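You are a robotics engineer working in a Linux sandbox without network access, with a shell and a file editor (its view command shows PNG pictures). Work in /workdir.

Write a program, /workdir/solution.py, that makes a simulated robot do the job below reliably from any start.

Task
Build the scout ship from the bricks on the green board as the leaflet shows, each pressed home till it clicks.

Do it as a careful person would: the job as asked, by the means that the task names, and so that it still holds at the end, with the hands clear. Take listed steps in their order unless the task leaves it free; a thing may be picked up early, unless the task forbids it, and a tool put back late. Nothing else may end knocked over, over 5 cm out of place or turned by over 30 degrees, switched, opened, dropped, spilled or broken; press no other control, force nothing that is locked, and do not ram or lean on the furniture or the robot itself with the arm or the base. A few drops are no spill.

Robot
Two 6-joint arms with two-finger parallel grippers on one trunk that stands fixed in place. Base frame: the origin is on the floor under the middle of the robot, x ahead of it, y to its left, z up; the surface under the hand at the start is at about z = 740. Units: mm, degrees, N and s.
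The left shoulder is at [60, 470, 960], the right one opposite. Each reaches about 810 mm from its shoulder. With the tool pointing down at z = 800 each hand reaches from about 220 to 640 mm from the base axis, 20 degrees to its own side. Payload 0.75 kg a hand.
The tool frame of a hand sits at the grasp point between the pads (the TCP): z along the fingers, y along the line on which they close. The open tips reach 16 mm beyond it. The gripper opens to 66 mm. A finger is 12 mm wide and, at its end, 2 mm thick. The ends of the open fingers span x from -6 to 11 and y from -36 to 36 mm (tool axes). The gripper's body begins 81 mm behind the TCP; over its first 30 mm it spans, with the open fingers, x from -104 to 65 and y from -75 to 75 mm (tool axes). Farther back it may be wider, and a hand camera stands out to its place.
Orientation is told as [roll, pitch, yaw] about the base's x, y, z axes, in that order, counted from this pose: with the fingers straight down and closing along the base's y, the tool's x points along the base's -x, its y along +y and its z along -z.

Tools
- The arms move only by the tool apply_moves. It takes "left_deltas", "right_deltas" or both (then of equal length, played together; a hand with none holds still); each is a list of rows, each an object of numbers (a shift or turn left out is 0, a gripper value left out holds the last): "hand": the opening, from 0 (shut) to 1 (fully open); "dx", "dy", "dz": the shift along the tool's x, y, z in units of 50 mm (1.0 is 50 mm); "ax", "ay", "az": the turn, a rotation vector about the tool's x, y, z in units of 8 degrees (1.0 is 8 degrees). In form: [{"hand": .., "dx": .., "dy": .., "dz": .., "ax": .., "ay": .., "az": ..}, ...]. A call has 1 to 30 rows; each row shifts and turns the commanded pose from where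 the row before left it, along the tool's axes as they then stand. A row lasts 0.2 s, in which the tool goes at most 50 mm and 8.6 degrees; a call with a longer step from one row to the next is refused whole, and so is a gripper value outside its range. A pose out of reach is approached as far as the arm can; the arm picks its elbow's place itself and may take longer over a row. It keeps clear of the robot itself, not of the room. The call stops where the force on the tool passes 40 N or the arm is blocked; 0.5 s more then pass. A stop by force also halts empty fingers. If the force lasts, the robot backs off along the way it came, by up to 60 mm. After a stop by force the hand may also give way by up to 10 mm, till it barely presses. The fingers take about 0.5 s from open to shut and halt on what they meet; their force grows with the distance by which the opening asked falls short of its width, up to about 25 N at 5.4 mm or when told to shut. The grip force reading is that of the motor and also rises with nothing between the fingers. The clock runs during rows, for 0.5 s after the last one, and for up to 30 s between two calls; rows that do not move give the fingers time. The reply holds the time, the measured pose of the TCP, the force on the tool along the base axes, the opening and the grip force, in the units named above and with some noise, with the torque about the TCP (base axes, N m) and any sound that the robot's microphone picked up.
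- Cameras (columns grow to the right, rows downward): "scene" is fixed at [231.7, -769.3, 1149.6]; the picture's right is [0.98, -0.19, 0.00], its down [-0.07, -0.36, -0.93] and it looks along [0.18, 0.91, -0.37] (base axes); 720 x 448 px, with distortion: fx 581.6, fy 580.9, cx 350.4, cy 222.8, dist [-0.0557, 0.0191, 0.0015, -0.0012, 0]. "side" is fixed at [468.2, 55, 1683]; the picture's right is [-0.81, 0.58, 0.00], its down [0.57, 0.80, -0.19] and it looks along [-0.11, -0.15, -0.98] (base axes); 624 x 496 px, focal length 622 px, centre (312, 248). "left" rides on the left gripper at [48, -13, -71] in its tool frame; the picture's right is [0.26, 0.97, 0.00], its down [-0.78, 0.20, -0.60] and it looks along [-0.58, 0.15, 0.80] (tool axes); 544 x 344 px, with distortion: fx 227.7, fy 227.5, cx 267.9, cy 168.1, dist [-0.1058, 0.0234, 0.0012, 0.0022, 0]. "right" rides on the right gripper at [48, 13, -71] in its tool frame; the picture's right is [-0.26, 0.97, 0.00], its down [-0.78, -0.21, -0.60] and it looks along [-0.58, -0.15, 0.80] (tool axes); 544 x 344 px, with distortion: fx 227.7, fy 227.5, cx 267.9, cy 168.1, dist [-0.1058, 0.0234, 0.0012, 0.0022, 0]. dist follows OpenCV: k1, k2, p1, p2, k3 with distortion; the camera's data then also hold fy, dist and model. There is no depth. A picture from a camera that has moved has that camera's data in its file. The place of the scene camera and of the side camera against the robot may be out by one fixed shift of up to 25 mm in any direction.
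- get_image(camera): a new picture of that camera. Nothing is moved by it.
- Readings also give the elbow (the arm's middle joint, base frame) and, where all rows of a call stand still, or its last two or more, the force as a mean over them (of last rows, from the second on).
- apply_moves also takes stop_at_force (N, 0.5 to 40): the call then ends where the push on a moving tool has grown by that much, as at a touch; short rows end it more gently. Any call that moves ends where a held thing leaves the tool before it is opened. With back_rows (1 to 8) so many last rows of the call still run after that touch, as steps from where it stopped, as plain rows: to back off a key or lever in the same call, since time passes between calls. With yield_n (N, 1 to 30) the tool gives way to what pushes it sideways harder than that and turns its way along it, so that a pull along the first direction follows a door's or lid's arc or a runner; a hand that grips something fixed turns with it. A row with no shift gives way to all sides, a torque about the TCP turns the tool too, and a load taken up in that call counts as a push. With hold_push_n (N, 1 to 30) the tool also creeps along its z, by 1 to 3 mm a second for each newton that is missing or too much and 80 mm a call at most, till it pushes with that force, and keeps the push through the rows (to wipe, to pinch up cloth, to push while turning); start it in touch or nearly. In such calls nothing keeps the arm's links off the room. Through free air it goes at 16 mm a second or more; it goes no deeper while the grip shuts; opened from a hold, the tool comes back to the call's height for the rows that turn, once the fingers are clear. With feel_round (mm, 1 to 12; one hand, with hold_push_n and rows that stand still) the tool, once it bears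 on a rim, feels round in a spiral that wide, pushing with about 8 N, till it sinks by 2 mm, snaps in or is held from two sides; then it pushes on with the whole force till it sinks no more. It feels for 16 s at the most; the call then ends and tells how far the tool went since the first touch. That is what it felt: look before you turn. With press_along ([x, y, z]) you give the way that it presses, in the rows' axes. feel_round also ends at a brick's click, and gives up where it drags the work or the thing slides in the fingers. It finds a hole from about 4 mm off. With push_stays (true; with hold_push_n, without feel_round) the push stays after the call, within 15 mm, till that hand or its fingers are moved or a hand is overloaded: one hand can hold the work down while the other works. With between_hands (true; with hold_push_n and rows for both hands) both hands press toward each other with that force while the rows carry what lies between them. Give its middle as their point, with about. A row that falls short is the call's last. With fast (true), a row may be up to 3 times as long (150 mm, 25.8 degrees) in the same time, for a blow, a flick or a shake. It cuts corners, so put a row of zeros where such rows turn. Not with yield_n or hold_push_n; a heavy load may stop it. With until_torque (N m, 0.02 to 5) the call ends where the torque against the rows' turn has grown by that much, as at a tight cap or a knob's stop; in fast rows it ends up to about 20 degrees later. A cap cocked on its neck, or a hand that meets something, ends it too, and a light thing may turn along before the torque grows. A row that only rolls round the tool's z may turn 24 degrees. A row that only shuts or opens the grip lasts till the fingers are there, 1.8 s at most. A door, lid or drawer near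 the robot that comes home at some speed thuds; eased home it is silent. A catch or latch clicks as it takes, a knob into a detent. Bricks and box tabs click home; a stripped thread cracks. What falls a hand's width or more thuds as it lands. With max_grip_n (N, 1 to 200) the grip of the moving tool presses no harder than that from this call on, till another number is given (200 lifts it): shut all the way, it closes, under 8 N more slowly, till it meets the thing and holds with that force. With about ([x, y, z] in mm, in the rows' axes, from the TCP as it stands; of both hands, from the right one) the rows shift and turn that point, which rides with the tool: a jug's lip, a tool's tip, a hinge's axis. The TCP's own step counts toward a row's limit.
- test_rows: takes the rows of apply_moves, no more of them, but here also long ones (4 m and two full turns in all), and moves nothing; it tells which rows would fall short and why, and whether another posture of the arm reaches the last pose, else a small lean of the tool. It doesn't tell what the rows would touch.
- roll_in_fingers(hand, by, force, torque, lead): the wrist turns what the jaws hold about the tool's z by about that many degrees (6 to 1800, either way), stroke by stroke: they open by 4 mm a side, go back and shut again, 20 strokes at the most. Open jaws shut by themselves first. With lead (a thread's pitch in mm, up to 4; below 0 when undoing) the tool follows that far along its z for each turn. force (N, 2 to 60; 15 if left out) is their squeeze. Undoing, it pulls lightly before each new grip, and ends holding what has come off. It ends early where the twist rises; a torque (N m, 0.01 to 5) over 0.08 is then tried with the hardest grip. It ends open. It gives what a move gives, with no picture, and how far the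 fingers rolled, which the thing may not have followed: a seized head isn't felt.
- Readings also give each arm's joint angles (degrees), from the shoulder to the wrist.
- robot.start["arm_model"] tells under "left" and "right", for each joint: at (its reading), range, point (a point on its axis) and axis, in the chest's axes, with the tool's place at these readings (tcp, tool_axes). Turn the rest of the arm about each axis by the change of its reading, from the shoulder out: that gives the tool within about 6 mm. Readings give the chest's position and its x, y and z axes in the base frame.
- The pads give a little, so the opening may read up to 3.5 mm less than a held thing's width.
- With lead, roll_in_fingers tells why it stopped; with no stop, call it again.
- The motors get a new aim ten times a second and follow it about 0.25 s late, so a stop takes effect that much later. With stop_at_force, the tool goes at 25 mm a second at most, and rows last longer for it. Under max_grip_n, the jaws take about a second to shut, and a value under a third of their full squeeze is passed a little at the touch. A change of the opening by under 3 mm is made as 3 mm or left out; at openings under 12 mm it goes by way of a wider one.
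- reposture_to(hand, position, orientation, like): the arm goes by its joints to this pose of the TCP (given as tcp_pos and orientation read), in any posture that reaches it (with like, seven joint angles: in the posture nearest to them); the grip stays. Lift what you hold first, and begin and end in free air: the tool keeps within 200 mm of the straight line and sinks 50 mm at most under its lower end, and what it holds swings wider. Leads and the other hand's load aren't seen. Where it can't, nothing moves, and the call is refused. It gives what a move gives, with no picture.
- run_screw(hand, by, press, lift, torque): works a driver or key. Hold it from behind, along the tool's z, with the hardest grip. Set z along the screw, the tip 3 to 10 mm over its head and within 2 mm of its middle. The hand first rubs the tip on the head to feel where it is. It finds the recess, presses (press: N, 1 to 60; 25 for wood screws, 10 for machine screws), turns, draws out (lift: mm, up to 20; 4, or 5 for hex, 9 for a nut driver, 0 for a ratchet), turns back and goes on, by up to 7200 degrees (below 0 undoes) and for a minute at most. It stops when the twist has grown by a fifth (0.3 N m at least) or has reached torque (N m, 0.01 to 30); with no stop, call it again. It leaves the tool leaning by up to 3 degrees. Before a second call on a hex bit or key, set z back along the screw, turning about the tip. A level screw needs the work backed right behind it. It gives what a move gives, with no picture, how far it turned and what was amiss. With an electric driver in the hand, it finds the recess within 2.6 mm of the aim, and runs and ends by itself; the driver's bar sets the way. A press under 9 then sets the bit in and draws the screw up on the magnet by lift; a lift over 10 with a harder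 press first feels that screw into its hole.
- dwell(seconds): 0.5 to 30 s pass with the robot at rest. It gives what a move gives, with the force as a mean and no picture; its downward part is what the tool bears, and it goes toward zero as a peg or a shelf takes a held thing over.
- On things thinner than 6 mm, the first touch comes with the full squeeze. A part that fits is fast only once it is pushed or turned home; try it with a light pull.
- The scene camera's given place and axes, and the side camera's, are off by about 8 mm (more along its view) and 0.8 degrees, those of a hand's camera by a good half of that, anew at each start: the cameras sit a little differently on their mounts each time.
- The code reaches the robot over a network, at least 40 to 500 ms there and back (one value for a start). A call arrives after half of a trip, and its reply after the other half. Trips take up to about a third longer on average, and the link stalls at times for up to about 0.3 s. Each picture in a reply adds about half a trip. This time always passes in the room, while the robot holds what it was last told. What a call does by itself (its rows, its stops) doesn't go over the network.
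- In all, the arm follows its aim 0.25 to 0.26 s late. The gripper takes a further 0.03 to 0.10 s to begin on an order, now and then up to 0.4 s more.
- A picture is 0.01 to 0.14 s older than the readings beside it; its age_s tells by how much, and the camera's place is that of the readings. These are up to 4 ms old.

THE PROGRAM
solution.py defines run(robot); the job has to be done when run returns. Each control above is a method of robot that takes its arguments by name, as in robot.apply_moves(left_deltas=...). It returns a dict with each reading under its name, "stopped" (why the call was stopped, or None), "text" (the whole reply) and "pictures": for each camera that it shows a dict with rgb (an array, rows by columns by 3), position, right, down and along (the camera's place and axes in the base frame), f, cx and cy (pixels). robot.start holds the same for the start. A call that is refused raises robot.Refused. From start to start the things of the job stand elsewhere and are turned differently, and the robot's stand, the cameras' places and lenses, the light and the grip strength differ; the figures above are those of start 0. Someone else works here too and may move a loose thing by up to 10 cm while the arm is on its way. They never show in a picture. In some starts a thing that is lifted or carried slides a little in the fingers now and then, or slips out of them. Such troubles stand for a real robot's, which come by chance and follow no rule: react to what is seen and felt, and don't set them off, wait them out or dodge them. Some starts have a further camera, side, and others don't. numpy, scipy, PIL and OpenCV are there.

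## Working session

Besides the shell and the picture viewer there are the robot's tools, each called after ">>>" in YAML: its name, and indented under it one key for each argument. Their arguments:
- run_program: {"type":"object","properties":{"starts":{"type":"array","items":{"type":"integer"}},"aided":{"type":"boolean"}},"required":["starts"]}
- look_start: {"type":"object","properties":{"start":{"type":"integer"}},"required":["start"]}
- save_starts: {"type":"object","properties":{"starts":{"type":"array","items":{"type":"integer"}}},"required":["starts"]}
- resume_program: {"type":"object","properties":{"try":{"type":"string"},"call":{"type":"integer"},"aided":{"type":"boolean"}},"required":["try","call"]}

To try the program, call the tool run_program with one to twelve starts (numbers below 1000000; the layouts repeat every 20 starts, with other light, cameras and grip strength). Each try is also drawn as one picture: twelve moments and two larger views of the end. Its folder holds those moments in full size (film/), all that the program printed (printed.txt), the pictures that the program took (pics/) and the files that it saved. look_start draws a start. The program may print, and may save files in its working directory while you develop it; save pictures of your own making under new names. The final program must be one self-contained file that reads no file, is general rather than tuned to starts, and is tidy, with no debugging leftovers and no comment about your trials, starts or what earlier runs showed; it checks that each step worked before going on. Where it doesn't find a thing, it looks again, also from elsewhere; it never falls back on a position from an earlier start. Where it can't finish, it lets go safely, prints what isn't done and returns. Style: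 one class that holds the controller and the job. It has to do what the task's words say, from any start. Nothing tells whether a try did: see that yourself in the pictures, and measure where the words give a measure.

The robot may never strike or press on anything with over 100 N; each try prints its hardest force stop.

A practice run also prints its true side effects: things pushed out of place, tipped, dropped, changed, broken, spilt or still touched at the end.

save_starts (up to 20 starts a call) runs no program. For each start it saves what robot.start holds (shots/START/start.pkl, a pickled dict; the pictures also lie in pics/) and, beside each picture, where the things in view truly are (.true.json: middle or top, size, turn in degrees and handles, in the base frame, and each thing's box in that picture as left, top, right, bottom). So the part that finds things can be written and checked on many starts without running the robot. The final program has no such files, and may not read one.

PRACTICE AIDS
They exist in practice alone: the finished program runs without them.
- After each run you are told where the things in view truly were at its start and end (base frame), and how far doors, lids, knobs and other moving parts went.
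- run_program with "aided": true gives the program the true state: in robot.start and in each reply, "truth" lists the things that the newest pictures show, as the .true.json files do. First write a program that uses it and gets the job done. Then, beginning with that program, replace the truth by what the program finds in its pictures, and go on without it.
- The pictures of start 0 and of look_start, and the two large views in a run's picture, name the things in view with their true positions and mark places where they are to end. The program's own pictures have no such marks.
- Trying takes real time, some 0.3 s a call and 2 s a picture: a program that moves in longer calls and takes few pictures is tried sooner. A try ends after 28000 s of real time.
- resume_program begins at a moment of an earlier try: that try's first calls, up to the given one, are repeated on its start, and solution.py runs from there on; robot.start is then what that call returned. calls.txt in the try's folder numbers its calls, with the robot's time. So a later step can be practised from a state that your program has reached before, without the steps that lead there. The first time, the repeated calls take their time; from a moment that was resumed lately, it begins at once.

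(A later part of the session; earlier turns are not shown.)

```bash
cd /workdir; sed -n 1,520p src/f_job.py
```

```text
# ---------------------------------------------------------------- the job

# The leaflet's steps: colour, kind, place on the plate, layer and the way the brick faces.
STEPS = [("white", "2x4", -16, 0, 0, 0), ("yellow", "2x2", 8, 0, 0, 0), ("orange", "slope", 24, 0, 0, 0),
         ("blue", "slope", -16, 16, 0, 90), ("blue", "slope", -16, -16, 0, -90), ("white", "2x3", -20, 0, 1, 0),
         ("black", "slope", 0, 0, 1, 0), ("red", "slope", -24, 0, 2, 0)]
PARKED = {"left": frame(DOWN, (300, 400, 1000)), "right": frame(DOWN, (300, -400, 1000))}
# For each joint: how far it trails its aim by friction and by weight (degrees), and its stiffness (N m a radian).
FRICTION = np.array([.15, .9, .25, .15, .25, .15])
SAG = np.array([0, 1.25, .3, 0, .05, 0])
STIFFNESS = np.array([50., 300, 250, 115, 115, 60])
# Places round a seat at which to feel for the studs, and the push for a brick that covers so many studs.
SEEKING = ((0, 0), (.7, .6), (-.7, -.6), (0, 0), (-.8, .7), (.8, -.7), (0, 0), (1.4, 0), (-1.4, 0))
SEEKING_BACKED = ((-.6, 0), (-.8, .7), (-.8, -.7), (-.6, 0), (-1.6, 0), (.5, 0), (-.3, 0), (-.8, -1.3), (-.8, 1.3))
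PRESSING = {4: 30, 6: 35, 8: 39}
# How far off to look for an edge (pixels), in each round of fitting a picture.
COARSE, FINE = (25, 16, 10, 6, 4, 3, 2, 2), (9, 6, 4, 3, 2, 2)


def make_part(number):
    """A step of the leaflet; its brick is backed if it lies against an earlier one of its layer."""
    colour, kind, x, y, layer, heading = STEPS[number]
    shape, backed = SHAPES[kind], any(earlier[4] == layer for earlier in STEPS[:number])
    return Record(colour=colour, shape=shape, seat=frame(about_z(heading), (x, y, layer * HEIGHT)), backed=backed,
                  studs=2 * round(shape.half[0] / 4), places=cycle(SEEKING_BACKED if backed else SEEKING),
                  attempts=0, misses=0)


class ShipBuilder:
    """Moves the arms, keeps track of what lies where, and builds. A step that goes amiss raises RuntimeError."""

    def __init__(self, robot):
        self.robot, self.now = robot, robot.start
        self.troubles = (RuntimeError, ValueError, robot.Refused)
        self.belief = new_belief()
        self.aim = {hand: self.joints(hand) for hand in HANDS}
        self.sag = {hand: SAG.copy() for hand in HANDS}
        self.mat, self.views_taken = {}, dict.fromkeys(HANDS, 0)
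        self.loose, self.built, self.held = [], [], None
        self.active, self.last_seen, self.missing = HANDS[0], None, None
        self.clicks, self.adrift, self.plate_lost = 0, False, False

    # ------------------------------------------------------------ readings

    def hear(self, reply):
        self.now = {**self.now, **reply}
        self.clicks += any(line.startswith("heard") and "click" in line for line in reply["text"].splitlines())

    def joints(self, hand):
        roll, pitch, yaw = self.now[hand + "_orientation"]
        return backward(hand, frame(about_z(yaw) @ about_y(pitch) @ about_x(roll) @ DOWN, self.now[hand + "_tcp_pos"]))

    def tool(self, hand):
        return tool_pose(self.belief.mean, hand, self.joints(hand))

    def opening(self, hand):
        return self.now[hand + "_grip_width"]

    def reach(self, hand, pose):
        return joints_for(self.belief.mean, hand, pose)

    def slab(self, name):
        return slab_pose(self.belief.mean, name)

    def on_plate(self, point):
        return box_distance(carry(inverse(self.slab("plate")), point), PLATE_HALF) < 3

    def on_table(self, point):
        """Whether a point is on the part of the table that lies between the robot's stand and the leaflet."""
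        place = carry(inverse(self.slab("board")), point)
        return point[0] > STAND_FRONT and abs(place[0]) < 380 and place[1] < BOARD_HALF[1] + 15

    def room(self, but=None):
        """What the hands have to keep clear of: the board, and boxes round the plate and all bricks but one."""
        boxes = [brick_box(part.shape, self.slab("plate") @ part.seat) for part in self.built]
        if "plate" in self.belief.known:
            boxes.append(Record(pose=self.slab("plate"), half=np.r_[PLATE_HALF, STUD_HEIGHT], rounding=0.))
        for brick in self.loose:
            if brick is not but and brick.pose is not None:
                boxes.append(brick_box(brick.shape, brick.pose))
            elif brick is not but:
                boxes.append(Record(pose=shifted(*brick.centre), half=np.array([1., 1., 0.]) * (
                    9 if brick.colour == "white" else 3), rounding=10.))
        return Record(board=self.slab("board") if "board" in self.belief.known else None, boxes=boxes)

    # ------------------------------------------------------------ motion

    def send(self, hand, aims, grip=None, **options):
        """Plays these motor aims, one a row."""
        first_aim = [self.aim[hand]]
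        poses = [forward(hand, joints) for joints in first_aim + in_steps(hand, first_aim + aims, 49, 8.5)]
        rows = [dict(zip(("dx", "dy", "dz", "ax", "ay", "az"), (step_between(a, b) / np.repeat([50, 8], 3)).tolist()))
                for a, b in zip(poses, poses[1:])]
        if grip is not None:
            rows[0]["hand"] = min(grip / FULL_OPENING, 1.)
        for first in range(0, len(rows), 30):
            self.hear(self.robot.apply_moves(**{hand + "_deltas": rows[first:first + 30]}, **options))
            if self.now["stopped"]:
                self.aim[hand], self.adrift = self.joints(hand), True
                return False
        self.aim[hand] = aims[-1]
        return True

    def drive(self, hand, goals, pace=40., grip=None, free=True):
        """Takes the joints through these angles, with each motor's aim leading by its sag and friction."""
        here, aims = self.joints(hand), []
        lag = here - self.aim[hand]
        for joints in in_steps(hand, [here] + goals, pace):
            moving = np.abs(joints - here) > .03
            lag = np.where(moving, self.sag[hand] - FRICTION * np.sign(joints - here), lag)
            aims.append(joints - lag)
            here = joints
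        if not self.send(hand, aims, grip):
            raise RuntimeError(f"the {hand} hand was stopped on its way")
        if free:
            self.sag[hand] += (.4 if pace > 10 else .2) * moving * np.clip(self.joints(hand) - goals[-1], -1, 1)

    def rest(self, hand):
        """Takes the lead off the motors, so that the arm creeps no farther."""
        self.send(hand, [self.joints(hand) - self.sag[hand]])

    def anchor(self, hand):
        """Gives the arm, in free air, an absolute aim that keeps it where it is."""
        aim = self.joints(hand) - self.sag[hand]
        pose = forward(hand, aim)
        yaw, pitch, roll = Rotation.from_matrix(pose[:3, :3] @ DOWN).as_euler("ZYX", degrees=True).tolist()
        self.hear(self.robot.reposture_to(hand=hand, position=pose[:3, 3].tolist(), orientation=[roll, pitch, yaw],
                                          like=self.now[hand + "_joint angles"]))
        self.aim[hand], self.adrift = aim, False

    def raised(self, hand, joints, height):
        """A posture with the tool at least this high, drawn toward the shoulder if need be."""
        pose = forward(hand, joints)
        rise = max(height - pose[2, 3], 0)
        inward = unit((SHOULDER[hand] - pose[:3, 3]) * [1, 1, 0])
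        options = [backward(hand, shifted(*rise * (UP + share * inward)) @ pose) for share in (0, .3, .6, 1)]
        return next((option for option in options if strain(option) < np.inf), joints)

    def travel(self, hand, goal, grip=None):
        """Takes the hand from one free posture to another, as high as it needs to clear everything."""
        if goal is None:
            raise RuntimeError(f"the {hand} hand can't reach")
        room, here = self.room(), self.joints(hand)
        opening = max(self.opening(hand), grip or 0)

        def leeway(path):
            poses = [tool_pose(self.belief.mean, hand, joints) for joints in path]
            gap = hand_clearance(room, poses, opening)
            if self.held is None or self.held.hand != hand:
                return gap
            load = carry(self.held.pose, self.held.shape.points[::2])
            return min(gap, clearance(room, np.array([carry(pose, load) for pose in poses])).min())

        needed = min(20, leeway([here]) - 1, leeway([goal]) - 1)
        for height in (0, 798, 812, 835, 870, 920, 980):
            stops = [self.raised(hand, here, height), self.raised(hand, goal, height), goal]
            stops = [b for a, b in zip([here] + stops, stops) if np.abs(b - a).max() > .01] or [goal]
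            if leeway(in_steps(hand, [here] + stops, 12)) >= needed:
                return self.drive(hand, stops, grip=grip)
        raise RuntimeError(f"the {hand} hand has no free way")

    def park(self, hand):
        if np.linalg.norm(self.tool(hand)[:3, 3] - PARKED[hand][:3, 3]) > 40:
            self.travel(hand, backward(hand, PARKED[hand]))

    def use(self, hand):
        self.park(HANDS[hand == "left"])
        self.active = hand

    def go(self, hand, pose, pace=15., free=True):
        """A short straight move of the tool."""
        goal = self.reach(hand, pose)
        if goal is None:
            raise RuntimeError(f"the {hand} hand can't reach")
        self.drive(hand, [goal], pace, free=free)

    def back_off(self, hand):
        self.go(hand, self.tool(hand) @ shifted(z=-24), 8, not self.adrift)
        if self.adrift:
            self.anchor(hand)

    def settle(self, hand, pose, within, tries):
        """Moves the tool to a pose till it is there within so many mm sideways and a few in height."""
        for _ in range(tries):
            miss = carry(self.tool(hand), PAD) - carry(pose, PAD)
            if np.hypot(*miss[:2]) < within and abs(miss[2]) < 2.5:
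                return
            self.go(hand, pose, 5)

    def bend_for(self, hand, force):
        """How far the motors' aims have to lead for the fingertips to push with this force."""
        postures = self.joints(hand) + .01 * np.vstack([np.zeros(6), np.eye(6)])
        tips = np.array([carry(forward(hand, joints), PAD) for joints in postures])
        levers = (tips[1:] - tips[0]) / np.radians(.01) / 1000
        return np.degrees(levers @ force / STIFFNESS)

    def set_fingers(self, hand, width, **options):
        self.hear(self.robot.apply_moves(**{hand + "_deltas": [{"hand": min(width / FULL_OPENING, 1.)}]}, **options))

    # ------------------------------------------------------------ looking

    def picture(self, hand):
        self.hear(self.robot.get_image(camera=hand))
        return make_view(self.now["pictures"][hand], hand, self.joints(hand), self.opening(hand))

    def prepare(self, view):
        balance(view, self.mat[view.hand])
        view.hidden = view.fingers = finger_mask(view, self.belief.mount[view.hand])
        return view

    def mount(self, hand):
        return self.belief.mount[hand] @ moved(self.belief.mean[PART[hand]][9:15])

    def look(self, hand, nudged=False):
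        return self.digest(self.prepare(self.picture(hand)), nudged)

    def digest(self, view, nudged=False):
        """Corrects by a picture where the hand, the board, the loose bricks and the plate, maybe nudged, are."""
        belief, hand = self.belief, view.hand
        self.views_taken[hand] += 1
        age(belief, view)
        view.handful = view.fingers.copy()
        if self.held is not None and self.held.hand == hand:
            cover(view.handful, view, carry(inverse(self.mount(hand)) @ self.held.pose, self.held.shape.hull), 5)
        self.place_view(view)
        unmoved = belief.mean[PART["plate"]].copy()
        if nudged:
            belief.mean[PART["plate"]] += plate_shift(belief, view, self.built)
            belief.spread[PART["plate"], PART["plate"]] += np.eye(3)
            self.place_view(view)
        names = [name for name in ("board", "plate") if name in belief.known]
        while names:
            before = belief.mean, belief.spread
            view.fits = absorb(belief, view, names, COARSE if self.views_taken[hand] < 5 else FINE, self.built)
            worst = min(names, key=lambda name: (view.fits[name].hits + 4) / (view.fits[name].free + 4))
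            if view.fits[worst].hits + 4 > .45 * view.fits[worst].free:
                break
            belief.mean, belief.spread = before
            names.remove(worst)
        view.fitting = [name for name in names if view.fits[name].hits > 30]
        if nudged and "plate" not in view.fitting:
            belief.mean[PART["plate"]] = unmoved
        self.place_view(view)
        if "plate" in belief.known:
            map_ground(view, self.slab("board"), self.slab("plate"))
            self.note_bricks(view)
        return view

    def masked(self, view, parts):
        """Where the fingers, the held brick and these parts of the ship cover a picture."""
        mask = view.handful.copy()
        for part in parts:
            points = carry(inverse(view.pose) @ self.seat(part), part.shape.hull)
            if points[:, 2].min() > 20:
                cover(mask, view, points, 4)
        return mask

    def place_view(self, view):
        view.pose = camera_pose(self.belief, view)
        view.hidden = self.masked(view, self.built)

    def list_brick(self, colour, centre, distance, count, shape=None):
        """Lists a loose brick that was seen from so far away, so many times."""
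        self.loose.append(Record(colour=colour, centre=centre, distance=distance, count=count, shape=shape, pose=None,
                                 seen_by=set()))
        return self.loose[-1]

    def strike(self, brick):
        self.loose = [other for other in self.loose if other is not brick]

    def note_bricks(self, view):
        """Adds the bricks that a picture shows to the list, and strikes those that have gone."""
        shown = []
        for colour in KINDS:
            for centre in colour_blobs(view, colour):
                distance = np.linalg.norm(centre - view.pose[:3, 3])
                if distance > 400 or not self.on_table(centre):
                    continue
                if colour in COLOURLESS and colour != self.missing and self.on_plate(centre):
                    continue
                near = [brick for brick in self.loose if brick.colour == colour and not any(brick is b for b in shown)
                        and np.linalg.norm((brick.centre - centre)[:2]) < 8 + max(distance, brick.distance) / 20]
                brick = min(near, key=lambda b: np.linalg.norm(b.centre - centre), default=None)
                if brick is None:
                    brick = self.list_brick(colour, centre, distance, 0)
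                elif brick.pose is None and distance < brick.distance:
                    brick.centre, brick.distance = centre, distance
                brick.count += 1
                shown.append(brick)

        def gone(brick):
            if any(brick is b for b in shown) or not in_plain_view(view, brick.centre, max(.9 * brick.distance, 200)):
                return False
            return (any(b.colour == brick.colour and np.linalg.norm(b.centre - brick.centre) < 30 for b in shown)
                    or blob_pixel(make_sighting(view, brick.colour, brick.centre, 12)) is None)

        self.loose = [brick for brick in self.loose if not gone(brick)]

    def viewpoint(self, hand, target, height, unlike=(), ahead=(25, 0, 55, 90)):
        """A posture near the present one that shows a point from this height, from another side than these views."""
        room, here, options = self.room(), self.joints(hand), []
        outward = unit((target - SHOULDER[hand]) * [1, 1, 0])
        for heading, (rank, offset), lean in product(range(0, 360, 15), enumerate(ahead), (0, 15, 30)):
            axes = turn(lean * np.cross(outward, UP)) @ about_z(heading) @ DOWN
            pose = frame(axes, target - axes @ [-offset, 0, height])
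            joints = self.reach(hand, pose)
            cost = strain(joints)
            if cost < np.inf:
                eye = (pose @ MOUNT[hand])[:3, 3]
                apart = min((angle_between(eye - target, view.pose[:3, 3] - target) for view in unlike), default=90)
                cost += 10 * rank + lean + .08 * np.abs(joints - here).max() + 4 * max(42 - apart, 0)
                options.append((cost, joints, pose))
        for _, joints, pose in sorted(options, key=lambda option: option[0]):
            if hand_clearance(room, [pose], FULL_OPENING) > 12:
                return joints
        raise RuntimeError(f"the {hand} hand has no place to look from")

    def look_at(self, hand, target, height, unlike=(), nudged=False):
        self.use(hand)
        self.travel(hand, self.viewpoint(hand, target, height, unlike), None if self.held else FULL_OPENING)
        return self.look(hand, nudged)

    @staticmethod
    def nearer_hand(point):
        return HANDS[int(point[1] < 0)]

    def locate_board(self):
        """Finds the cameras' mounts and the board from high above, looking from elsewhere till all is found."""
        views = []
        for x, y in ((280, 130), (330, 260), (370, 40), (250, 20)):
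            for hand, side in zip(HANDS, (1, -1)):
                self.use(hand)
                self.travel(hand, backward(hand, frame(DOWN, (x, side * y, 1030))), FULL_OPENING)
                view = self.picture(hand)
                mat, share = mat_colour(view.rgb)
                balance(view, mat)
                mount = fit_mount(view) if share > .03 else None
                if mount is not None:
                    self.mat[hand], self.belief.mount[hand] = mat, mount
                    views.append(self.prepare(view))
            if len(self.mat) == len(HANDS):
                score, place = find_board(self.belief, views)
                set_slab(self.belief, "board", place, (15, 15, 4))
                if score > .65 and any(["board" in self.digest(view).fitting for view in views]):
                    return
        raise RuntimeError("the green board wasn't found")

    def locate_plate(self):
        """Finds the plate on the board, anew if it has been moved, and turned the way that its ship shows."""
        former = self.belief.mean[PART["plate"]][2]
        for x, y in ((0, -40), (-110, -20), (110, -20), (0, 30), (0, -110)):
            self.belief.known.discard("plate")
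            target, views = carry(self.slab("board"), np.array([x, y, 0])), []
            for _ in range(2):
                views.append(self.look_at(self.nearer_hand(target), target, 150, views))
            score, (x, y, heading) = find_plate(self.belief, views)
            if score < .35:
                continue
            for half_turns in np.round((former - heading) / 180) + np.arange(2 if self.built else 1):
                set_slab(self.belief, "plate", (x, y, heading + 180 * half_turns), (8, 8, 5))
                view = self.look_at(self.active, self.slab("plate")[:3, 3], 90, nudged=True)
                if "plate" in view.fitting and (not self.built or self.showing(view, self.built) > .5):
                    self.plate_lost = False
                    return
        raise RuntimeError("the plate wasn't found")

    def get_bearings(self):
        """Finds the board and the plate, and learns how the arms stray from their readings."""
        for hand in HANDS:
            self.anchor(hand)
        self.locate_board()
        self.locate_plate()
        self.last_seen = self.slab("plate")[:3, 3]
        for hand in (self.active, HANDS[self.active == "left"]):
            views = []
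            for _ in range(3):
                views.append(self.look_at(hand, self.slab("plate")[:3, 3], 90, views))

    def showing(self, view, parts):
        """The share of these parts' visible tops and slopes that has the right colour in a picture."""
        plate, shares = inverse(view.pose) @ self.slab("plate"), []
        for part in parts:
            points = carry(part.seat, part.shape.skin)
            pixels = project(view, carry(plate, points))[None]
            free = unblocked(points, inverse(plate)[:3, 3], self.built) & (sample(view.handful, pixels, 1)[0] < .1)
            shares += list(sample(evidence(view, part.colour, 0), pixels)[0][free] > 0)
        return np.mean(shares) if len(shares) > 5 else 0

    def survey(self, height=150):
        for x in (-220, 0, 200):
            target = carry(self.slab("board"), np.array([x, -50, 0]))
            target[0] = max(target[0], 280)
            self.look_at(self.nearer_hand(target), target, height)

    def top(self, part):
        return self.seat(part)[2, 3] + HEIGHT + STUD_HEIGHT

    def bears(self, part, point):
        """Whether a brick with its middle at this point may be lying on this part of the ship."""
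        return point[2] > self.top(part) and box_distance(carry(inverse(self.seat(part)), point), part.shape.half) < 5

    def sighting(self, view, colour, centre, radius):
        """A picture made ready for fitting a brick; of a ship that bears it, only what may mislead is masked."""
        if any(self.bears(part, centre) for part in self.built):
            misleading = [part for part in self.built if not self.bears(part, centre)
                          and (part.colour == colour or self.top(part) > centre[2])]
            view = Record(**{**vars(view), "hidden": self.masked(view, misleading)})
        return make_sighting(view, colour, centre, radius)

    def fit(self, brick, views):
        """Sets a loose brick's kind and pose from close pictures; returns by how much these beat the next best."""
        radius = max(SHAPES[kind].radius for kind in KINDS[brick.colour])
        sightings = [self.sighting(view, brick.colour, brick.centre, radius + 8) for view in views]
        centre = crossing(sightings, brick.centre[2])
        if centre is None or not self.on_table(centre):
            return None
        sightings = [self.sighting(view, brick.colour, centre, radius + 10) for view in views]
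        sightings = [sighting for sighting in sightings if sighting.free.sum() > 500]
        rim = box_distance(carry(inverse(self.slab("board")), centre), BOARD_HALF)
        levels = [level for level, near in ((TABLE_TOP, rim > -2), (BOARD_TOP, rim < 6),
                                            (LEVEL["plate"] + STUD_HEIGHT, self.on_plate(centre))) if near]
        levels = list({self.top(part) for part in self.built if self.bears(part, centre)}) or levels
        may_lean = -8 < rim < radius + 4 or box_clearance(self.room(brick), centre) < radius + 4
        fits = [fit for kind in KINDS[brick.colour]
                for fit in fit_brick(SHAPES[kind], sightings, centre, levels, may_lean)]
        best = max(fits, key=lambda fit: fit.score)
        areas = colour_areas(best, sightings)
        if best.score < .6 * best.shape.half.prod() or max(areas.values()) > 2.5 * areas[brick.colour]:
            return None
        brick.shape, brick.pose, brick.flat, brick.centre = best.shape, best.pose, best.flat, carry(best.pose, MIDDLE)
        brick.distance = 150
        return best.score - max((fit.score for fit in fits if fit.shape is not best.shape
                                 or turn_between(best.shape, best.pose, fit.pose) > 20), default=0)

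    def inspect(self, brick, hand):
        """Looks at a brick from several sides till its pose is plain; False if no brick is there."""
        views = []
        while len(views) < 4:
            views.append(self.look_at(hand, brick.centre, 50, views))
            if not any(brick is other for other in self.loose):
                return False
            if len(views) > 1:
                lead = self.fit(brick, views)
                if lead is None or lead > 18:
                    break
        if lead is None:
            self.strike(brick)
            return False
        brick.seen_by.add(hand)
        self.loose = [other for other in self.loose
                      if other is brick or np.linalg.norm(other.centre - brick.centre) > 10]
        for other in self.loose:
            if other is not brick and other.pose is None and np.linalg.norm(other.centre - brick.centre) < 50:
                self.fit(other, views)
        return True

    def search(self, colour):
        """Looks for a colour over the board and the table round it, from where a brick was last seen outward,
        and then on the ship. It pauses after each place, and goes over all three times, ever more closely."""
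        board, around, self.missing = self.slab("board"), self.last_seen, colour
        targets = [carry(board, np.array([x, y, 0.])) for x in range(-260, 261, 130) for y in (-140, -45, 50)]
        targets = [np.maximum(target, [270, -np.inf, 0]) for target in [around] + targets]
        targets.sort(key=lambda target: np.linalg.norm(target - around))
        for height, count in ((110, 1), (110, 2), (80, 2)):
            for target in targets:
                views = []
                for _ in range(2 if target is targets[0] else count):
                    views.append(self.look_at(self.nearer_hand(target), target, height, views))
                yield target
            for part in reversed(self.built):
                yield self.list_brick(colour, carry(self.seat(part), MIDDLE + (HEIGHT + STUD_HEIGHT) * UP), 150, 1)
            self.tip_off(around)

    def find(self, part):
        """A closely inspected loose brick for this part of the ship."""
        seat, search = self.seat(part)[:3, 3], self.search(part.colour)
        for _ in range(80):
            likely = [brick for brick in self.loose if brick.colour == part.colour
                      and (brick.shape is part.shape or not brick.seen_by)]
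            if likely:
                brick = min(likely, key=lambda b: np.linalg.norm(b.centre - seat) + 400 / b.count
                            + (0 if b.shape is part.shape else 300 if b.shape is None else 800))
                self.last_seen = brick.centre
                hand = min(HANDS, key=lambda h: max(np.linalg.norm((brick.centre - SHOULDER[h])[:2]) - 590, 0) * 10
                           + np.linalg.norm(seat - SHOULDER[h]))
                if (brick.seen_by or self.inspect(brick, hand)) and brick.shape is part.shape:
                    return brick
            elif next(search, None) is None:
                break
        raise LookupError(f"no {part.colour} brick of the right kind was found")

    # ------------------------------------------------------------ planning

    def effort(self, hand, pose):
        """The strain of working at a pose and of coming to it from above and along the fingers."""
        return max(strain(self.reach(hand, p)) for p in (pose, shifted(z=30) @ pose, pose @ shifted(z=-30)))

    def picking(self, hand, room, pose, grip):
        """The cost of taking a brick that lies at this pose, and the opening to come in with."""
        cost = self.effort(hand, pose @ grip.pose)
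        if cost == np.inf:
            return cost, None
        way = [pose @ grip.pose @ shifted(z=-back) for back in (0, 5, 11, 19, 30)]
        return min((cost + 14 - spare + crowding(hand_clearance(room, way, grip.width + spare)), grip.width + spare)
                   for spare in (14, 10, 6))

    def seat_grips(self, part, room):
        """The better grips, by either hand, for bringing a brick to its seat; the choice widens with each attempt."""
        grips = []
        for hand, grip in product(HANDS, upright_grips(part.shape)):
            pose = self.seat(part) @ grip.pose
            cost = grip.cost + self.effort(hand, pose)
            if cost < np.inf:
                gap = min(hand_clearance(room, [pose], grip.width + spare) for spare in (2, 9))
                grips.append(Record(**{**vars(grip), "hand": hand, "cost": cost + crowding(gap + .5)}))
        limit = min((grip.cost for grip in grips), default=0) + 9.5 + 4 * max(part.attempts - 3, 0)
        return [grip for grip in grips if grip.cost < limit]

    def building_grip(self, shape, pose, grips, room, seen_by=HANDS):
        """The best of these grips for a brick that stands upright at this pose, or None."""
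```

```bash
cd /workdir; sed -n 520,1011p src/f_job.py
```

```text
        """The best of these grips for a brick that stands upright at this pose, or None."""
        best = None
        for grip, angle in product(sorted(grips, key=lambda grip: grip.cost), shape.alike):
            cost = grip.cost + 10 * (grip.hand not in seen_by)
            if best is None or cost < best.cost:
                turned = pose @ frame(about_z(angle))
                more, opening = self.picking(grip.hand, room, turned, grip)
                if cost + more < (np.inf if best is None else best.cost):
                    best = Record(**{**vars(grip), "cost": cost + more, "opening": opening, "brick_pose": turned})
        return best

    def set_down_plan(self, hand, shape, in_hand, origin, grips, room):
        """Where and how to put a brick down so that it is nearer to being built in with these grips, or None."""
        spots, gaps = free_spots(room)

        def span(side):
            return np.linalg.norm((spots - SHOULDER[side])[:, :2], axis=1)

        builder = min(grips, key=lambda grip: grip.cost).hand if grips else hand
        costs = (.05 * np.linalg.norm(spots - origin, axis=1) + 1.5 * np.maximum(42 - gaps, 0)
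                 + 8 * (spots[:, 2] < BOARD_TOP) + sum(.3 * np.maximum(np.abs(span(side) - 470) - 70, 0)
                                                       for side in (hand, builder)))
        chosen = []
        for index in np.argsort(costs):
            if len(chosen) < 6 and all(np.linalg.norm(spots[index] - spots[other]) > 30 for other in chosen):
                chosen.append(index)
        options, roll = [], self.joints(hand)[5]
        for release, index, heading in product(releases(shape, in_hand)[:6], chosen, range(0, 360, 20)):
            place = frame(about_z(heading), spots[index])
            joints = self.reach(hand, place @ release.tool)
            cost = release.cost + costs[index] + strain(joints)
            if cost < np.inf:
                askew = abs(place[:3, 0] @ unit((spots[index] - SHOULDER[hand]) * [1, 1, 0]))
                options.append(Record(tool=place @ release.tool, rest=place @ release.rest, upright=release.upright,
                                      cost=cost + .01 * abs(joints[5] - roll) + 30 * askew * (not release.upright)))
        best = None
        for option in sorted(options, key=lambda option: option.cost)[:120]:
            if best is not None and option.cost > best.cost - 5:
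                break
            way = [option.tool @ shifted(z=-back) for back in (0, 10, 20, 30)]
            option.cost += self.effort(hand, option.tool) + crowding(hand_clearance(room, way, FULL_OPENING / 2) + 2)
            if option.upright and option.cost < np.inf:
                onward = self.building_grip(shape, option.rest, grips, room)
                option.cost += 100 if onward is None else .3 * onward.cost
            if option.cost < (np.inf if best is None else best.cost):
                best = option
        return best

    def righting_grip(self, brick, grips, room, rolls):
        """The best grip for putting a brick down again, upright and in reach of these grips, or None."""
        options = []
        for grip in any_grips(brick.shape, brick.pose, rolls):
            in_hand, ways = squared(inverse(grip.pose), grip.closing), None
            for hand in HANDS:
                cost, opening = self.picking(hand, room, brick.pose, grip)
                if cost < np.inf and (ways := ways or releases(brick.shape, in_hand)):
                    cost += grip.cost + 10 * (hand not in brick.seen_by)
                    options.append((cost + ways[0].cost, in_hand, Record(
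                        **{**vars(grip), "cost": cost}, hand=hand, opening=opening, brick_pose=brick.pose)))
        best = None
        for least, in_hand, grip in sorted(options, key=lambda option: option[0])[:8]:
            if best is None or least < best.cost - 30:
                plan = self.set_down_plan(grip.hand, brick.shape, in_hand, brick.centre, grips, room)
                grip.cost += np.inf if plan is None else plan.cost
                if grip.cost < (np.inf if best is None else best.cost):
                    best = grip
        return best

    # ------------------------------------------------------------ handling a brick

    def take(self, brick, grip):
        """Grips a brick and lifts it."""
        hand, pose = grip.hand, grip.brick_pose
        self.use(hand)
        self.travel(hand, self.reach(hand, pose @ grip.pose @ shifted(z=-30)), grip.opening)
        self.go(hand, pose @ grip.pose @ shifted(z=-17), 7)
        sighting = self.sighting(self.look(hand), brick.colour, brick.centre, brick.shape.radius + 10)
        prior = (resting(brick.shape, pose, carry(pose, brick.shape.hull)[:, 2].min()) if brick.flat
                 else (pose, np.diag(np.repeat([1., 1.], 3) ** -2.)))
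        pose = refine(brick.shape, [sighting], pose, prior)
        brick.seen_by = set()
        if likeness(brick.shape, sighting, inverse(sighting.camera) @ pose) < -40:
            brick.pose = None
            raise RuntimeError(f"the {brick.colour} brick isn't where it was")
        self.close_on(brick, pose, grip)
        if not self.lift():
            self.let_go()
            self.plate_lost = True
            raise RuntimeError(f"the {brick.colour} brick sticks to the plate")

    def close_on(self, brick, pose, grip):
        """Shuts the fingers on a brick that lies at this pose, once they are at the right depth."""
        hand, goal, short = grip.hand, pose @ grip.pose, 1.3
        self.settle(hand, goal @ shifted(z=-12), 1.2, 3)
        for retries in range(4, -1, -1):
            self.go(hand, goal @ shifted(z=-short - 3.5), 4)
            self.go(hand, goal @ shifted(z=-short), 3)
            for gripping in (False, True):
                if gripping:
                    self.rest(hand)
                    self.set_fingers(hand, 0, max_grip_n=4)
                miss = carry(inverse(goal) @ self.tool(hand), PAD) - PAD
                amiss = retries and not (-1.8 < miss[2] < 1.2 and np.hypot(*miss[:2]) < 2.5 + gripping)
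                if amiss:
                    break
            if not amiss:
                break
            if gripping:
                self.set_fingers(hand, grip.opening)
            short += .6 * np.clip(miss[2], -2.5, 2.5)
        in_hand = inverse(self.tool(hand)) @ pose
        self.set_fingers(hand, 0, max_grip_n=200)
        if abs(self.opening(hand) + .8 - grip.width) > 1.3:
            self.set_fingers(hand, grip.opening)
            raise RuntimeError(f"the fingers didn't close squarely on the {brick.colour} brick")
        self.strike(brick)
        self.held = Record(hand=hand, colour=brick.colour, shape=brick.shape, width=grip.width,
                           pose=squared(in_hand, grip.closing))
        self.held.expected = self.held.pose

    def lift(self):
        """Lifts the gripped brick; if the plate comes along, it lowers both again and returns False."""
        hand = self.held.hand
        start = self.tool(hand)
        self.go(hand, shifted(z=30) @ start, 10)
        view = self.look(hand)
        self.check_grip(view)
        if "plate" in view.fitting or not self.on_plate(carry(start @ self.held.pose, MIDDLE)):
            return True
        self.loose = [brick for brick in self.loose if brick.count > 1]
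        for height, pace in ((10, 6), (3, 3), (0, 2)):
            self.go(hand, shifted(z=height) @ start, pace, False)
        return False

    def check_grip(self, view):
        """Measures how the brick sits between the fingers."""
        held = self.held
        if self.opening(held.hand) < held.width - 4:
            raise RuntimeError(f"the {held.colour} brick slipped out of the fingers")
        held.pose, held.score = fit_held(held.shape, view, self.mount(held.hand), held.expected)

    def let_go(self):
        """Opens the fingers, rocks them free if studs block them, and draws back; returns the loose brick."""
        held, hand = self.held, self.held.hand
        pose = self.tool(hand) @ held.pose
        self.held, self.last_seen = None, carry(pose, MIDDLE)
        brick = self.list_brick(held.colour, self.last_seen, 150, 5, held.shape)
        self.set_fingers(hand, held.width + 9)
        pads = self.tool(hand) @ shifted(*PAD)
        for rock in (7, -7) * 5:
            if self.opening(hand) < held.width + 3:
                self.go(hand, shifted(z=5) @ pads @ frame(about_y(rock)) @ shifted(*-PAD), 3, False)
        self.back_off(hand)
        return brick

    def set_down(self, part):
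        """Puts the held brick on a free spot, as upright as it can."""
        held, hand = self.held, self.held.hand
        for _ in range(3):
            room, origin = self.room(), self.tool(hand)[:3, 3]
            plan = self.set_down_plan(hand, held.shape, held.pose, origin, self.seat_grips(part, room), room)
            if plan is None:
                raise RuntimeError(f"there is no place to put the {held.colour} brick")
            before = held.pose
            self.travel(hand, self.reach(hand, shifted(z=30) @ plan.tool))
            self.check_grip(self.look(hand))
            still_free = box_clearance(self.room(), carry(plan.rest, MIDDLE)) > 20
            if still_free and turn_between(held.shape, before, held.pose) < 8:
                break
        foot = [carry(plan.tool @ pose, held.shape.hull)[:, 2].min() for pose in (before, held.pose)]
        for height, pace in ((12, 8), (4, 4), (0, 3)):
            self.go(hand, shifted(z=height + max(foot[0] - foot[1], 0)) @ plan.tool, pace, height > 0)
        self.let_go()

    # ------------------------------------------------------------ building

    def seat(self, part):
        return self.slab("plate") @ part.seat

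    def look_at_ship(self, hand):
        view = self.look(hand, True)
        if "plate" not in view.fitting:
            self.plate_lost = True
            raise RuntimeError("the plate isn't where it was")
        return view

    def over_seat(self, part, x, y, z):
        """The tool's pose that holds the brick so far from its seat."""
        return self.seat(part) @ shifted(x, y, z) @ inverse(self.held.pose)

    def off_seat(self, part):
        return (inverse(self.seat(part)) @ self.tool(self.held.hand) @ self.held.pose)[:3, 3]

    def tips_over_studs(self, part, tool):
        """How far the fingertips of a tool at this pose are above the studs round a seat."""
        return carry(inverse(self.seat(part)) @ tool, finger_points(0, 1, (0,)))[:, 2].min() - STUD_HEIGHT

    def hover(self, part):
        """Brings the held brick over its seat, a little short of the neighbour behind it."""
        hand, aside = self.held.hand, 2.5 * part.backed
        for height in (30, 14):
            goal = self.over_seat(part, aside, 0, height)
            home = self.over_seat(part, 0, 0, 0)
            if (self.effort(hand, home) == np.inf or hand_clearance(self.room(), [home], self.held.width + 2) < -1.5
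                    or self.tips_over_studs(part, home) < .8):
                raise RuntimeError(f"the {part.colour} brick can't be built in as it sits in the fingers")
            if height == 30:
                self.travel(hand, self.reach(hand, goal))
            else:
                self.go(hand, goal, 6)
            self.check_grip(self.look_at_ship(hand))
        self.settle(hand, self.over_seat(part, aside, 0, 6), 1.5, 3)
        if self.off_seat(part)[2] > 9.5:
            raise RuntimeError(f"something is in the {part.colour} brick's way")

    def land(self, part):
        """Lowers the held brick onto the studs, and learns from the touch how deep it sits in the fingers."""
        held, hand = self.held, self.held.hand
        for depth in (.7, 2.7, 4.7):
            self.go(hand, self.over_seat(part, 1.5 * part.backed, 0, -depth), 2, False)
            if self.off_seat(part)[2] > 1.5 - depth and self.now[hand + "_contact_force"][2] > 3:
                break
        sight = unit(carry(held.pose, MIDDLE) - self.mount(hand)[:3, 3])
        slip = np.clip((STUD_HEIGHT - self.off_seat(part)[2]) / (self.tool(hand)[2, :3] @ sight), -4, 4)
        held.pose = shifted(*slip * sight * [1, 0, 1]) @ held.pose

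    def slide(self, part, place, lead):
        """Slides the held brick over the studs to a place near its seat, by a push that grows till it moves."""
        hand = self.held.hand
        outward = unit((self.tool(hand)[:3, 3] - SHOULDER[hand]) * [1, 1, 0])
        axes, force = np.array([outward, np.cross(UP, outward)]), np.zeros(2)
        aim = self.reach(hand, self.over_seat(part, *place, STUD_HEIGHT)) + lead
        for _ in range(15):
            miss = axes @ self.seat(part)[:3, :2] @ (place - self.off_seat(part)[:2])
            if not .45 < np.linalg.norm(miss) < 6 or self.off_seat(part)[2] < .9:
                break
            force = np.where(force * miss < 0, .3 * force, force) + [.9, .4] * miss / max(np.linalg.norm(miss), .6)
            if np.abs(force / [9, 3.2]).max() > 1 or not self.send(hand, [aim + self.bend_for(hand, force @ axes)]):
                break
        return aim

    def push(self, hand, aim, most, room):
        """Bears straight down from this aim, harder and harder, and eases off.

        It ends at a click, at so many N, or when the fingertips have used up their room; returns how far they sank.
        """
        clicks, level, force = self.clicks, carry(self.tool(hand), PAD)[2], 10
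        for _ in range(11):
            if not self.send(hand, [aim + self.bend_for(hand, -share * force * UP) for share in (.9, 1, 1)]):
                return np.inf
            sunk, load = level - carry(self.tool(hand), PAD)[2], self.now[hand + "_contact_force"][2]
            if self.clicks > clicks or load > most - 1.5 or sunk > room:
                break
            force += min(most - load, 7 if load < 17 else 4 if load < 35 else 20)
        self.send(hand, [aim + self.bend_for(hand, -.4 * force * UP), aim])
        return sunk

    def seek(self, part):
        """Feels for the studs with the held brick, pressing at a few places, till it clicks or sinks."""
        hand, clicks = self.held.hand, self.clicks
        self.land(part)
        lead = (self.aim[hand] - self.reach(hand, self.over_seat(part, *self.off_seat(part)[:2], STUD_HEIGHT))
                + self.bend_for(hand, max(self.now[hand + "_contact_force"][2] - 6, 0) * UP))
        for place in islice(part.places, 3):
            for _ in range(3):
                aim = self.slide(part, np.array(place), lead)
                if np.linalg.norm(self.off_seat(part)[:2]) < 2.5:
                    break
                self.look_at_ship(hand)
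            if np.linalg.norm(self.off_seat(part)[:2]) > 3:
                raise RuntimeError(f"the {part.colour} brick doesn't get over its seat")
            room = min(self.tips_over_studs(part, self.tool(hand)) - 1, 3.2)
            if self.push(hand, aim, PRESSING[part.studs], room) > min(room, 2) or self.clicks > clicks:
                return
            self.look_at_ship(hand)

    def press(self, part, grip, firmly):
        """Presses on the studs of a brick that was let go on its seat, here and there, till it clicks.

        One that stands high isn't in line with the studs below, and is spared its corners unless pressed firmly.
        """
        hand, clicks = grip.hand, self.clicks
        for opening, pose in pressings(part.shape, grip.pose[:3, :3]):
            if self.showing(self.look_at_ship(hand), [part]) < .3:
                raise RuntimeError("it has come off its seat")
            if abs(self.opening(hand) - opening) > 3:
                self.set_fingers(hand, opening)
            self.go(hand, self.seat(part) @ shifted(z=7) @ pose, 5)
            self.settle(hand, self.seat(part) @ shifted(z=5) @ pose, 1., 3)
            self.go(hand, self.seat(part) @ pose, 2, False)
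            self.push(hand, self.aim[hand], PRESSING[part.studs] + (14 if firmly else 6), 3.5)
            height = (carry(self.tool(hand), PAD) - carry(self.seat(part) @ pose, PAD))[2]
            self.back_off(hand)
            if self.clicks > clicks or (height > 2.2 and not firmly):
                return
            if height < -4:
                raise RuntimeError("it has come off its seat")

    def build_in(self, part, grip):
        """Clicks the held brick home on its seat and lets go; returns False if it has taken it up again instead."""
        self.hover(part)
        clicks = self.clicks
        try:
            self.seek(part)
        except RuntimeError as trouble:
            print(f"{part.colour} brick: {trouble}")
        astray, brick = self.off_seat(part) * [1, 1, 0], self.let_go()
        for firmly in (False, True, True, True):
            if self.clicks == clicks and np.linalg.norm(astray) < 4:
                self.press(part, grip, firmly)
            if self.clicks > clicks:
                self.strike(brick)
                self.built.append(part)
                return True
            self.set_fingers(grip.hand, grip.width + 9)
            self.look_at_ship(grip.hand)
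            self.close_on(brick, self.seat(part) @ shifted(*astray + STUD_HEIGHT * UP), grip)
            if self.lift():
                return False
            astray, brick = np.zeros(3), self.let_go()
        raise RuntimeError("it sticks to its seat but doesn't click")

    def check_seated(self, part):
        """Makes sure by a picture that the brick that has clicked sits on its seat."""
        views = [self.look_at_ship(self.active)]
        while self.showing(views[-1], [part]) < .5:
            if len(views) > 3:
                self.built.pop()
                raise RuntimeError("it isn't on its seat")
            views.append(self.look_at(self.active, self.seat(part)[:3, 3], 60, views, True))

    def draw_in(self, part):
        """Drags the plate in from the board's rim if it might tip under a push on this part's seat."""
        board, plate, room = self.slab("board"), self.slab("plate"), self.room()
        place = carry(inverse(board), self.seat(part)[:3, 3])[:2]
        way = board[:3, :2] @ (np.clip(place, 30 - BOARD_HALF, BOARD_HALF - 30) - place)
        if np.linalg.norm(way) < 16:
            return
        options = []
        for hand, x, y, heading in product(HANDS, range(-32, 33, 8), (-24, 24), range(0, 360, 30)):
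            point, axes = carry(plate, np.array([x, y, STUD_HEIGHT])), about_z(heading) @ DOWN
            pose = frame(axes, point - axes @ PAD)
            cost = self.effort(hand, pose) - (point - plate[:3, 3]) @ unit(way)
            if cost < np.inf and hand_clearance(room, [shifted(z=4) @ pose], 0) > 3:
                options.append((cost, hand, pose))
        _, hand, pose = min(options, key=lambda option: option[0])
        self.use(hand)
        self.travel(hand, self.reach(hand, shifted(z=25) @ pose), 0)
        self.go(hand, shifted(z=6) @ pose, 5)
        for pull in range(0, 61, 4):
            self.go(hand, shifted(*pull * unit(way) - 7 * UP) @ pose, 3, False)
            gone = (self.tool(hand) - pose)[:3, 3] * [1, 1, 0]
            if gone @ unit(way) > np.linalg.norm(way):
                break
        self.go(hand, shifted(*gone - 4 * UP) @ pose, 5, False)
        self.back_off(hand)
        self.plate_lost = True
        self.locate_plate()

    def tipping_plan(self, point):
        """How to take the ship by one of its bricks and tip the plate toward this point on it, or None."""
        plate, room, options = self.slab("plate"), self.room(), []
        outward = unit((point - self.seat(self.built[0])[:3, 3]) * [1, 1, 0])
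        for part, hand in product(self.built, HANDS):
            for grip in upright_grips(part.shape):
                pose = self.seat(part) @ grip.pose
                gap = hand_clearance(room, [pose, pose @ shifted(z=-10)], grip.width + 8)
                cost = grip.cost + crowding(gap + .5) + self.effort(hand, pose)
                for tilt, swing in product((60, 48, 36), (0, 25, -25, 50, -50)) if cost < np.inf else ():
                    way = about_z(swing) @ outward
                    tipped = (frame(turn(tilt * np.cross(UP, way)), plate[:3, 3] + (tilt - 10) * way + 58 * UP)
                              @ shifted(*-plate[:3, 3]) @ pose)
                    more = .4 * abs(swing) - tilt + strain(self.reach(hand, tipped))
                    if more < np.inf and hand_clearance(room, [tipped], grip.width) > 8:
                        options.append(Record(**{**vars(grip), "cost": cost + more}, hand=hand, part=part,
                                              tipped=tipped, opening=grip.width + 8))
        return min(options, key=lambda option: option.cost, default=None)

    def tip_off(self, point):
        """Lifts the plate by its ship, tips it so that a loose brick at this point slides off, and puts it back."""
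        plan = self.tipping_plan(point) if self.built and self.on_plate(point) else None
        if plan is None:
            return
        hand, part = plan.hand, plan.part
        self.use(hand)
        self.travel(hand, self.reach(hand, self.seat(part) @ plan.pose @ shifted(z=-26)), plan.opening)
        self.look_at_ship(hand)
        self.loose = [brick for brick in self.loose if not self.on_plate(brick.centre)]
        self.close_on(Record(colour=part.colour, shape=part.shape), self.seat(part), plan)
        start = self.tool(hand)
        try:
            for pose in (shifted(z=58) @ start, plan.tipped, plan.tipped):
                self.go(hand, pose, 4)
        finally:
            for height, pace in ((58, 5), (12, 6), (4, 3), (0, 2)):
                self.go(hand, shifted(z=height) @ start, pace, height > 4)
            self.strike(self.let_go())
            self.plate_lost = True
        self.locate_plate()

    def fetch(self, part):
        """Takes up a brick for this part; returns the grip if the brick can be built in with it, else None."""
        for _ in range(5):
            brick = self.find(part)
            room = self.room(brick)
            grips = self.seat_grips(part, room)
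            if not grips:
                for other in self.loose:
                    if other is not brick and self.on_plate(other.centre):
                        self.inspect(other, self.nearer_hand(other.centre))
                raise RuntimeError(f"no hand reaches the {part.colour} brick's seat")
            grip = None
            if brick.flat and tilt_of(brick.pose) < 10:
                grip = self.building_grip(part.shape, brick.pose, grips, room, brick.seen_by)
            direct = grip is not None
            for rolls in ((0,), (8, -8, 16, -16)):
                grip = grip or self.righting_grip(brick, grips, room, rolls)
            if grip is None or (part.misses > 1 and self.on_plate(brick.centre)):
                part.misses = 0
                self.tip_off(brick.centre)
                self.strike(brick)
                raise RuntimeError("it can't be gripped where it lies")
            if grip.hand in brick.seen_by:
                part.misses += 1
                self.take(brick, grip)
                part.misses = 0
                return grip if direct else None
            if not self.inspect(brick, grip.hand):
                raise RuntimeError("it isn't where it was")

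    def add(self, part):
        """Builds one brick in, starting over wherever something goes amiss."""
        self.missing = None
        while part.attempts < 14:
            part.attempts += 1
            try:
                if self.plate_lost:
                    self.locate_plate()
                if self.held is not None:
                    self.set_down(part)
                if not any(part is other for other in self.built):
                    self.draw_in(part)
                    grip = self.fetch(part)
                    if grip is None or not any(self.build_in(part, grip) for _ in range(3)):
                        continue
                return self.check_seated(part)
            except self.troubles as trouble:
                print(f"{part.colour} brick: {trouble}")
                self.recover()
        raise RuntimeError(f"the {part.colour} brick could not be built in")

    def recover(self):
        """Gets the working hand clear after a step that went amiss."""
        hand = self.active
        tips = carry(self.tool(hand), PAD)
        self.plate_lost |= self.on_plate(tips) and tips[2] < LEVEL["plate"] + 3 * HEIGHT
        if self.held is not None and self.opening(hand) < self.held.width - 4:
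            self.held, self.last_seen = None, tips * [1, 1, 0] + BOARD_TOP * UP
        joints = self.joints(hand)
        self.send(hand, [joints - self.sag[hand], self.raised(hand, joints, 815) - self.sag[hand]])
        self.anchor(hand)

    def finish(self, part):
        """Puts down what is still held and takes the hands clear."""
        for _ in range(4):
            try:
                if self.held is not None:
                    self.set_down(part)
                for hand in HANDS:
                    self.park(hand)
                return
            except self.troubles as trouble:
                print(trouble)
                self.recover()

    def build(self):
        """Does the job, or as much of it as can be done, and tells how far it got."""
        parts = [make_part(number) for number in range(len(STEPS))]
        try:
            self.get_bearings()
            self.survey()
            for part in parts:
                self.add(part)
        except Exception as trouble:
            print(trouble)
        self.finish(parts[min(len(self.built), len(parts) - 1)])
        left_out = ", ".join(part.colour for part in parts[len(self.built):])
        print(f"Not done: these bricks are not built in: {left_out}." if left_out else "The scout ship is built.")


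def run(robot):
    ShipBuilder(robot).build()
```

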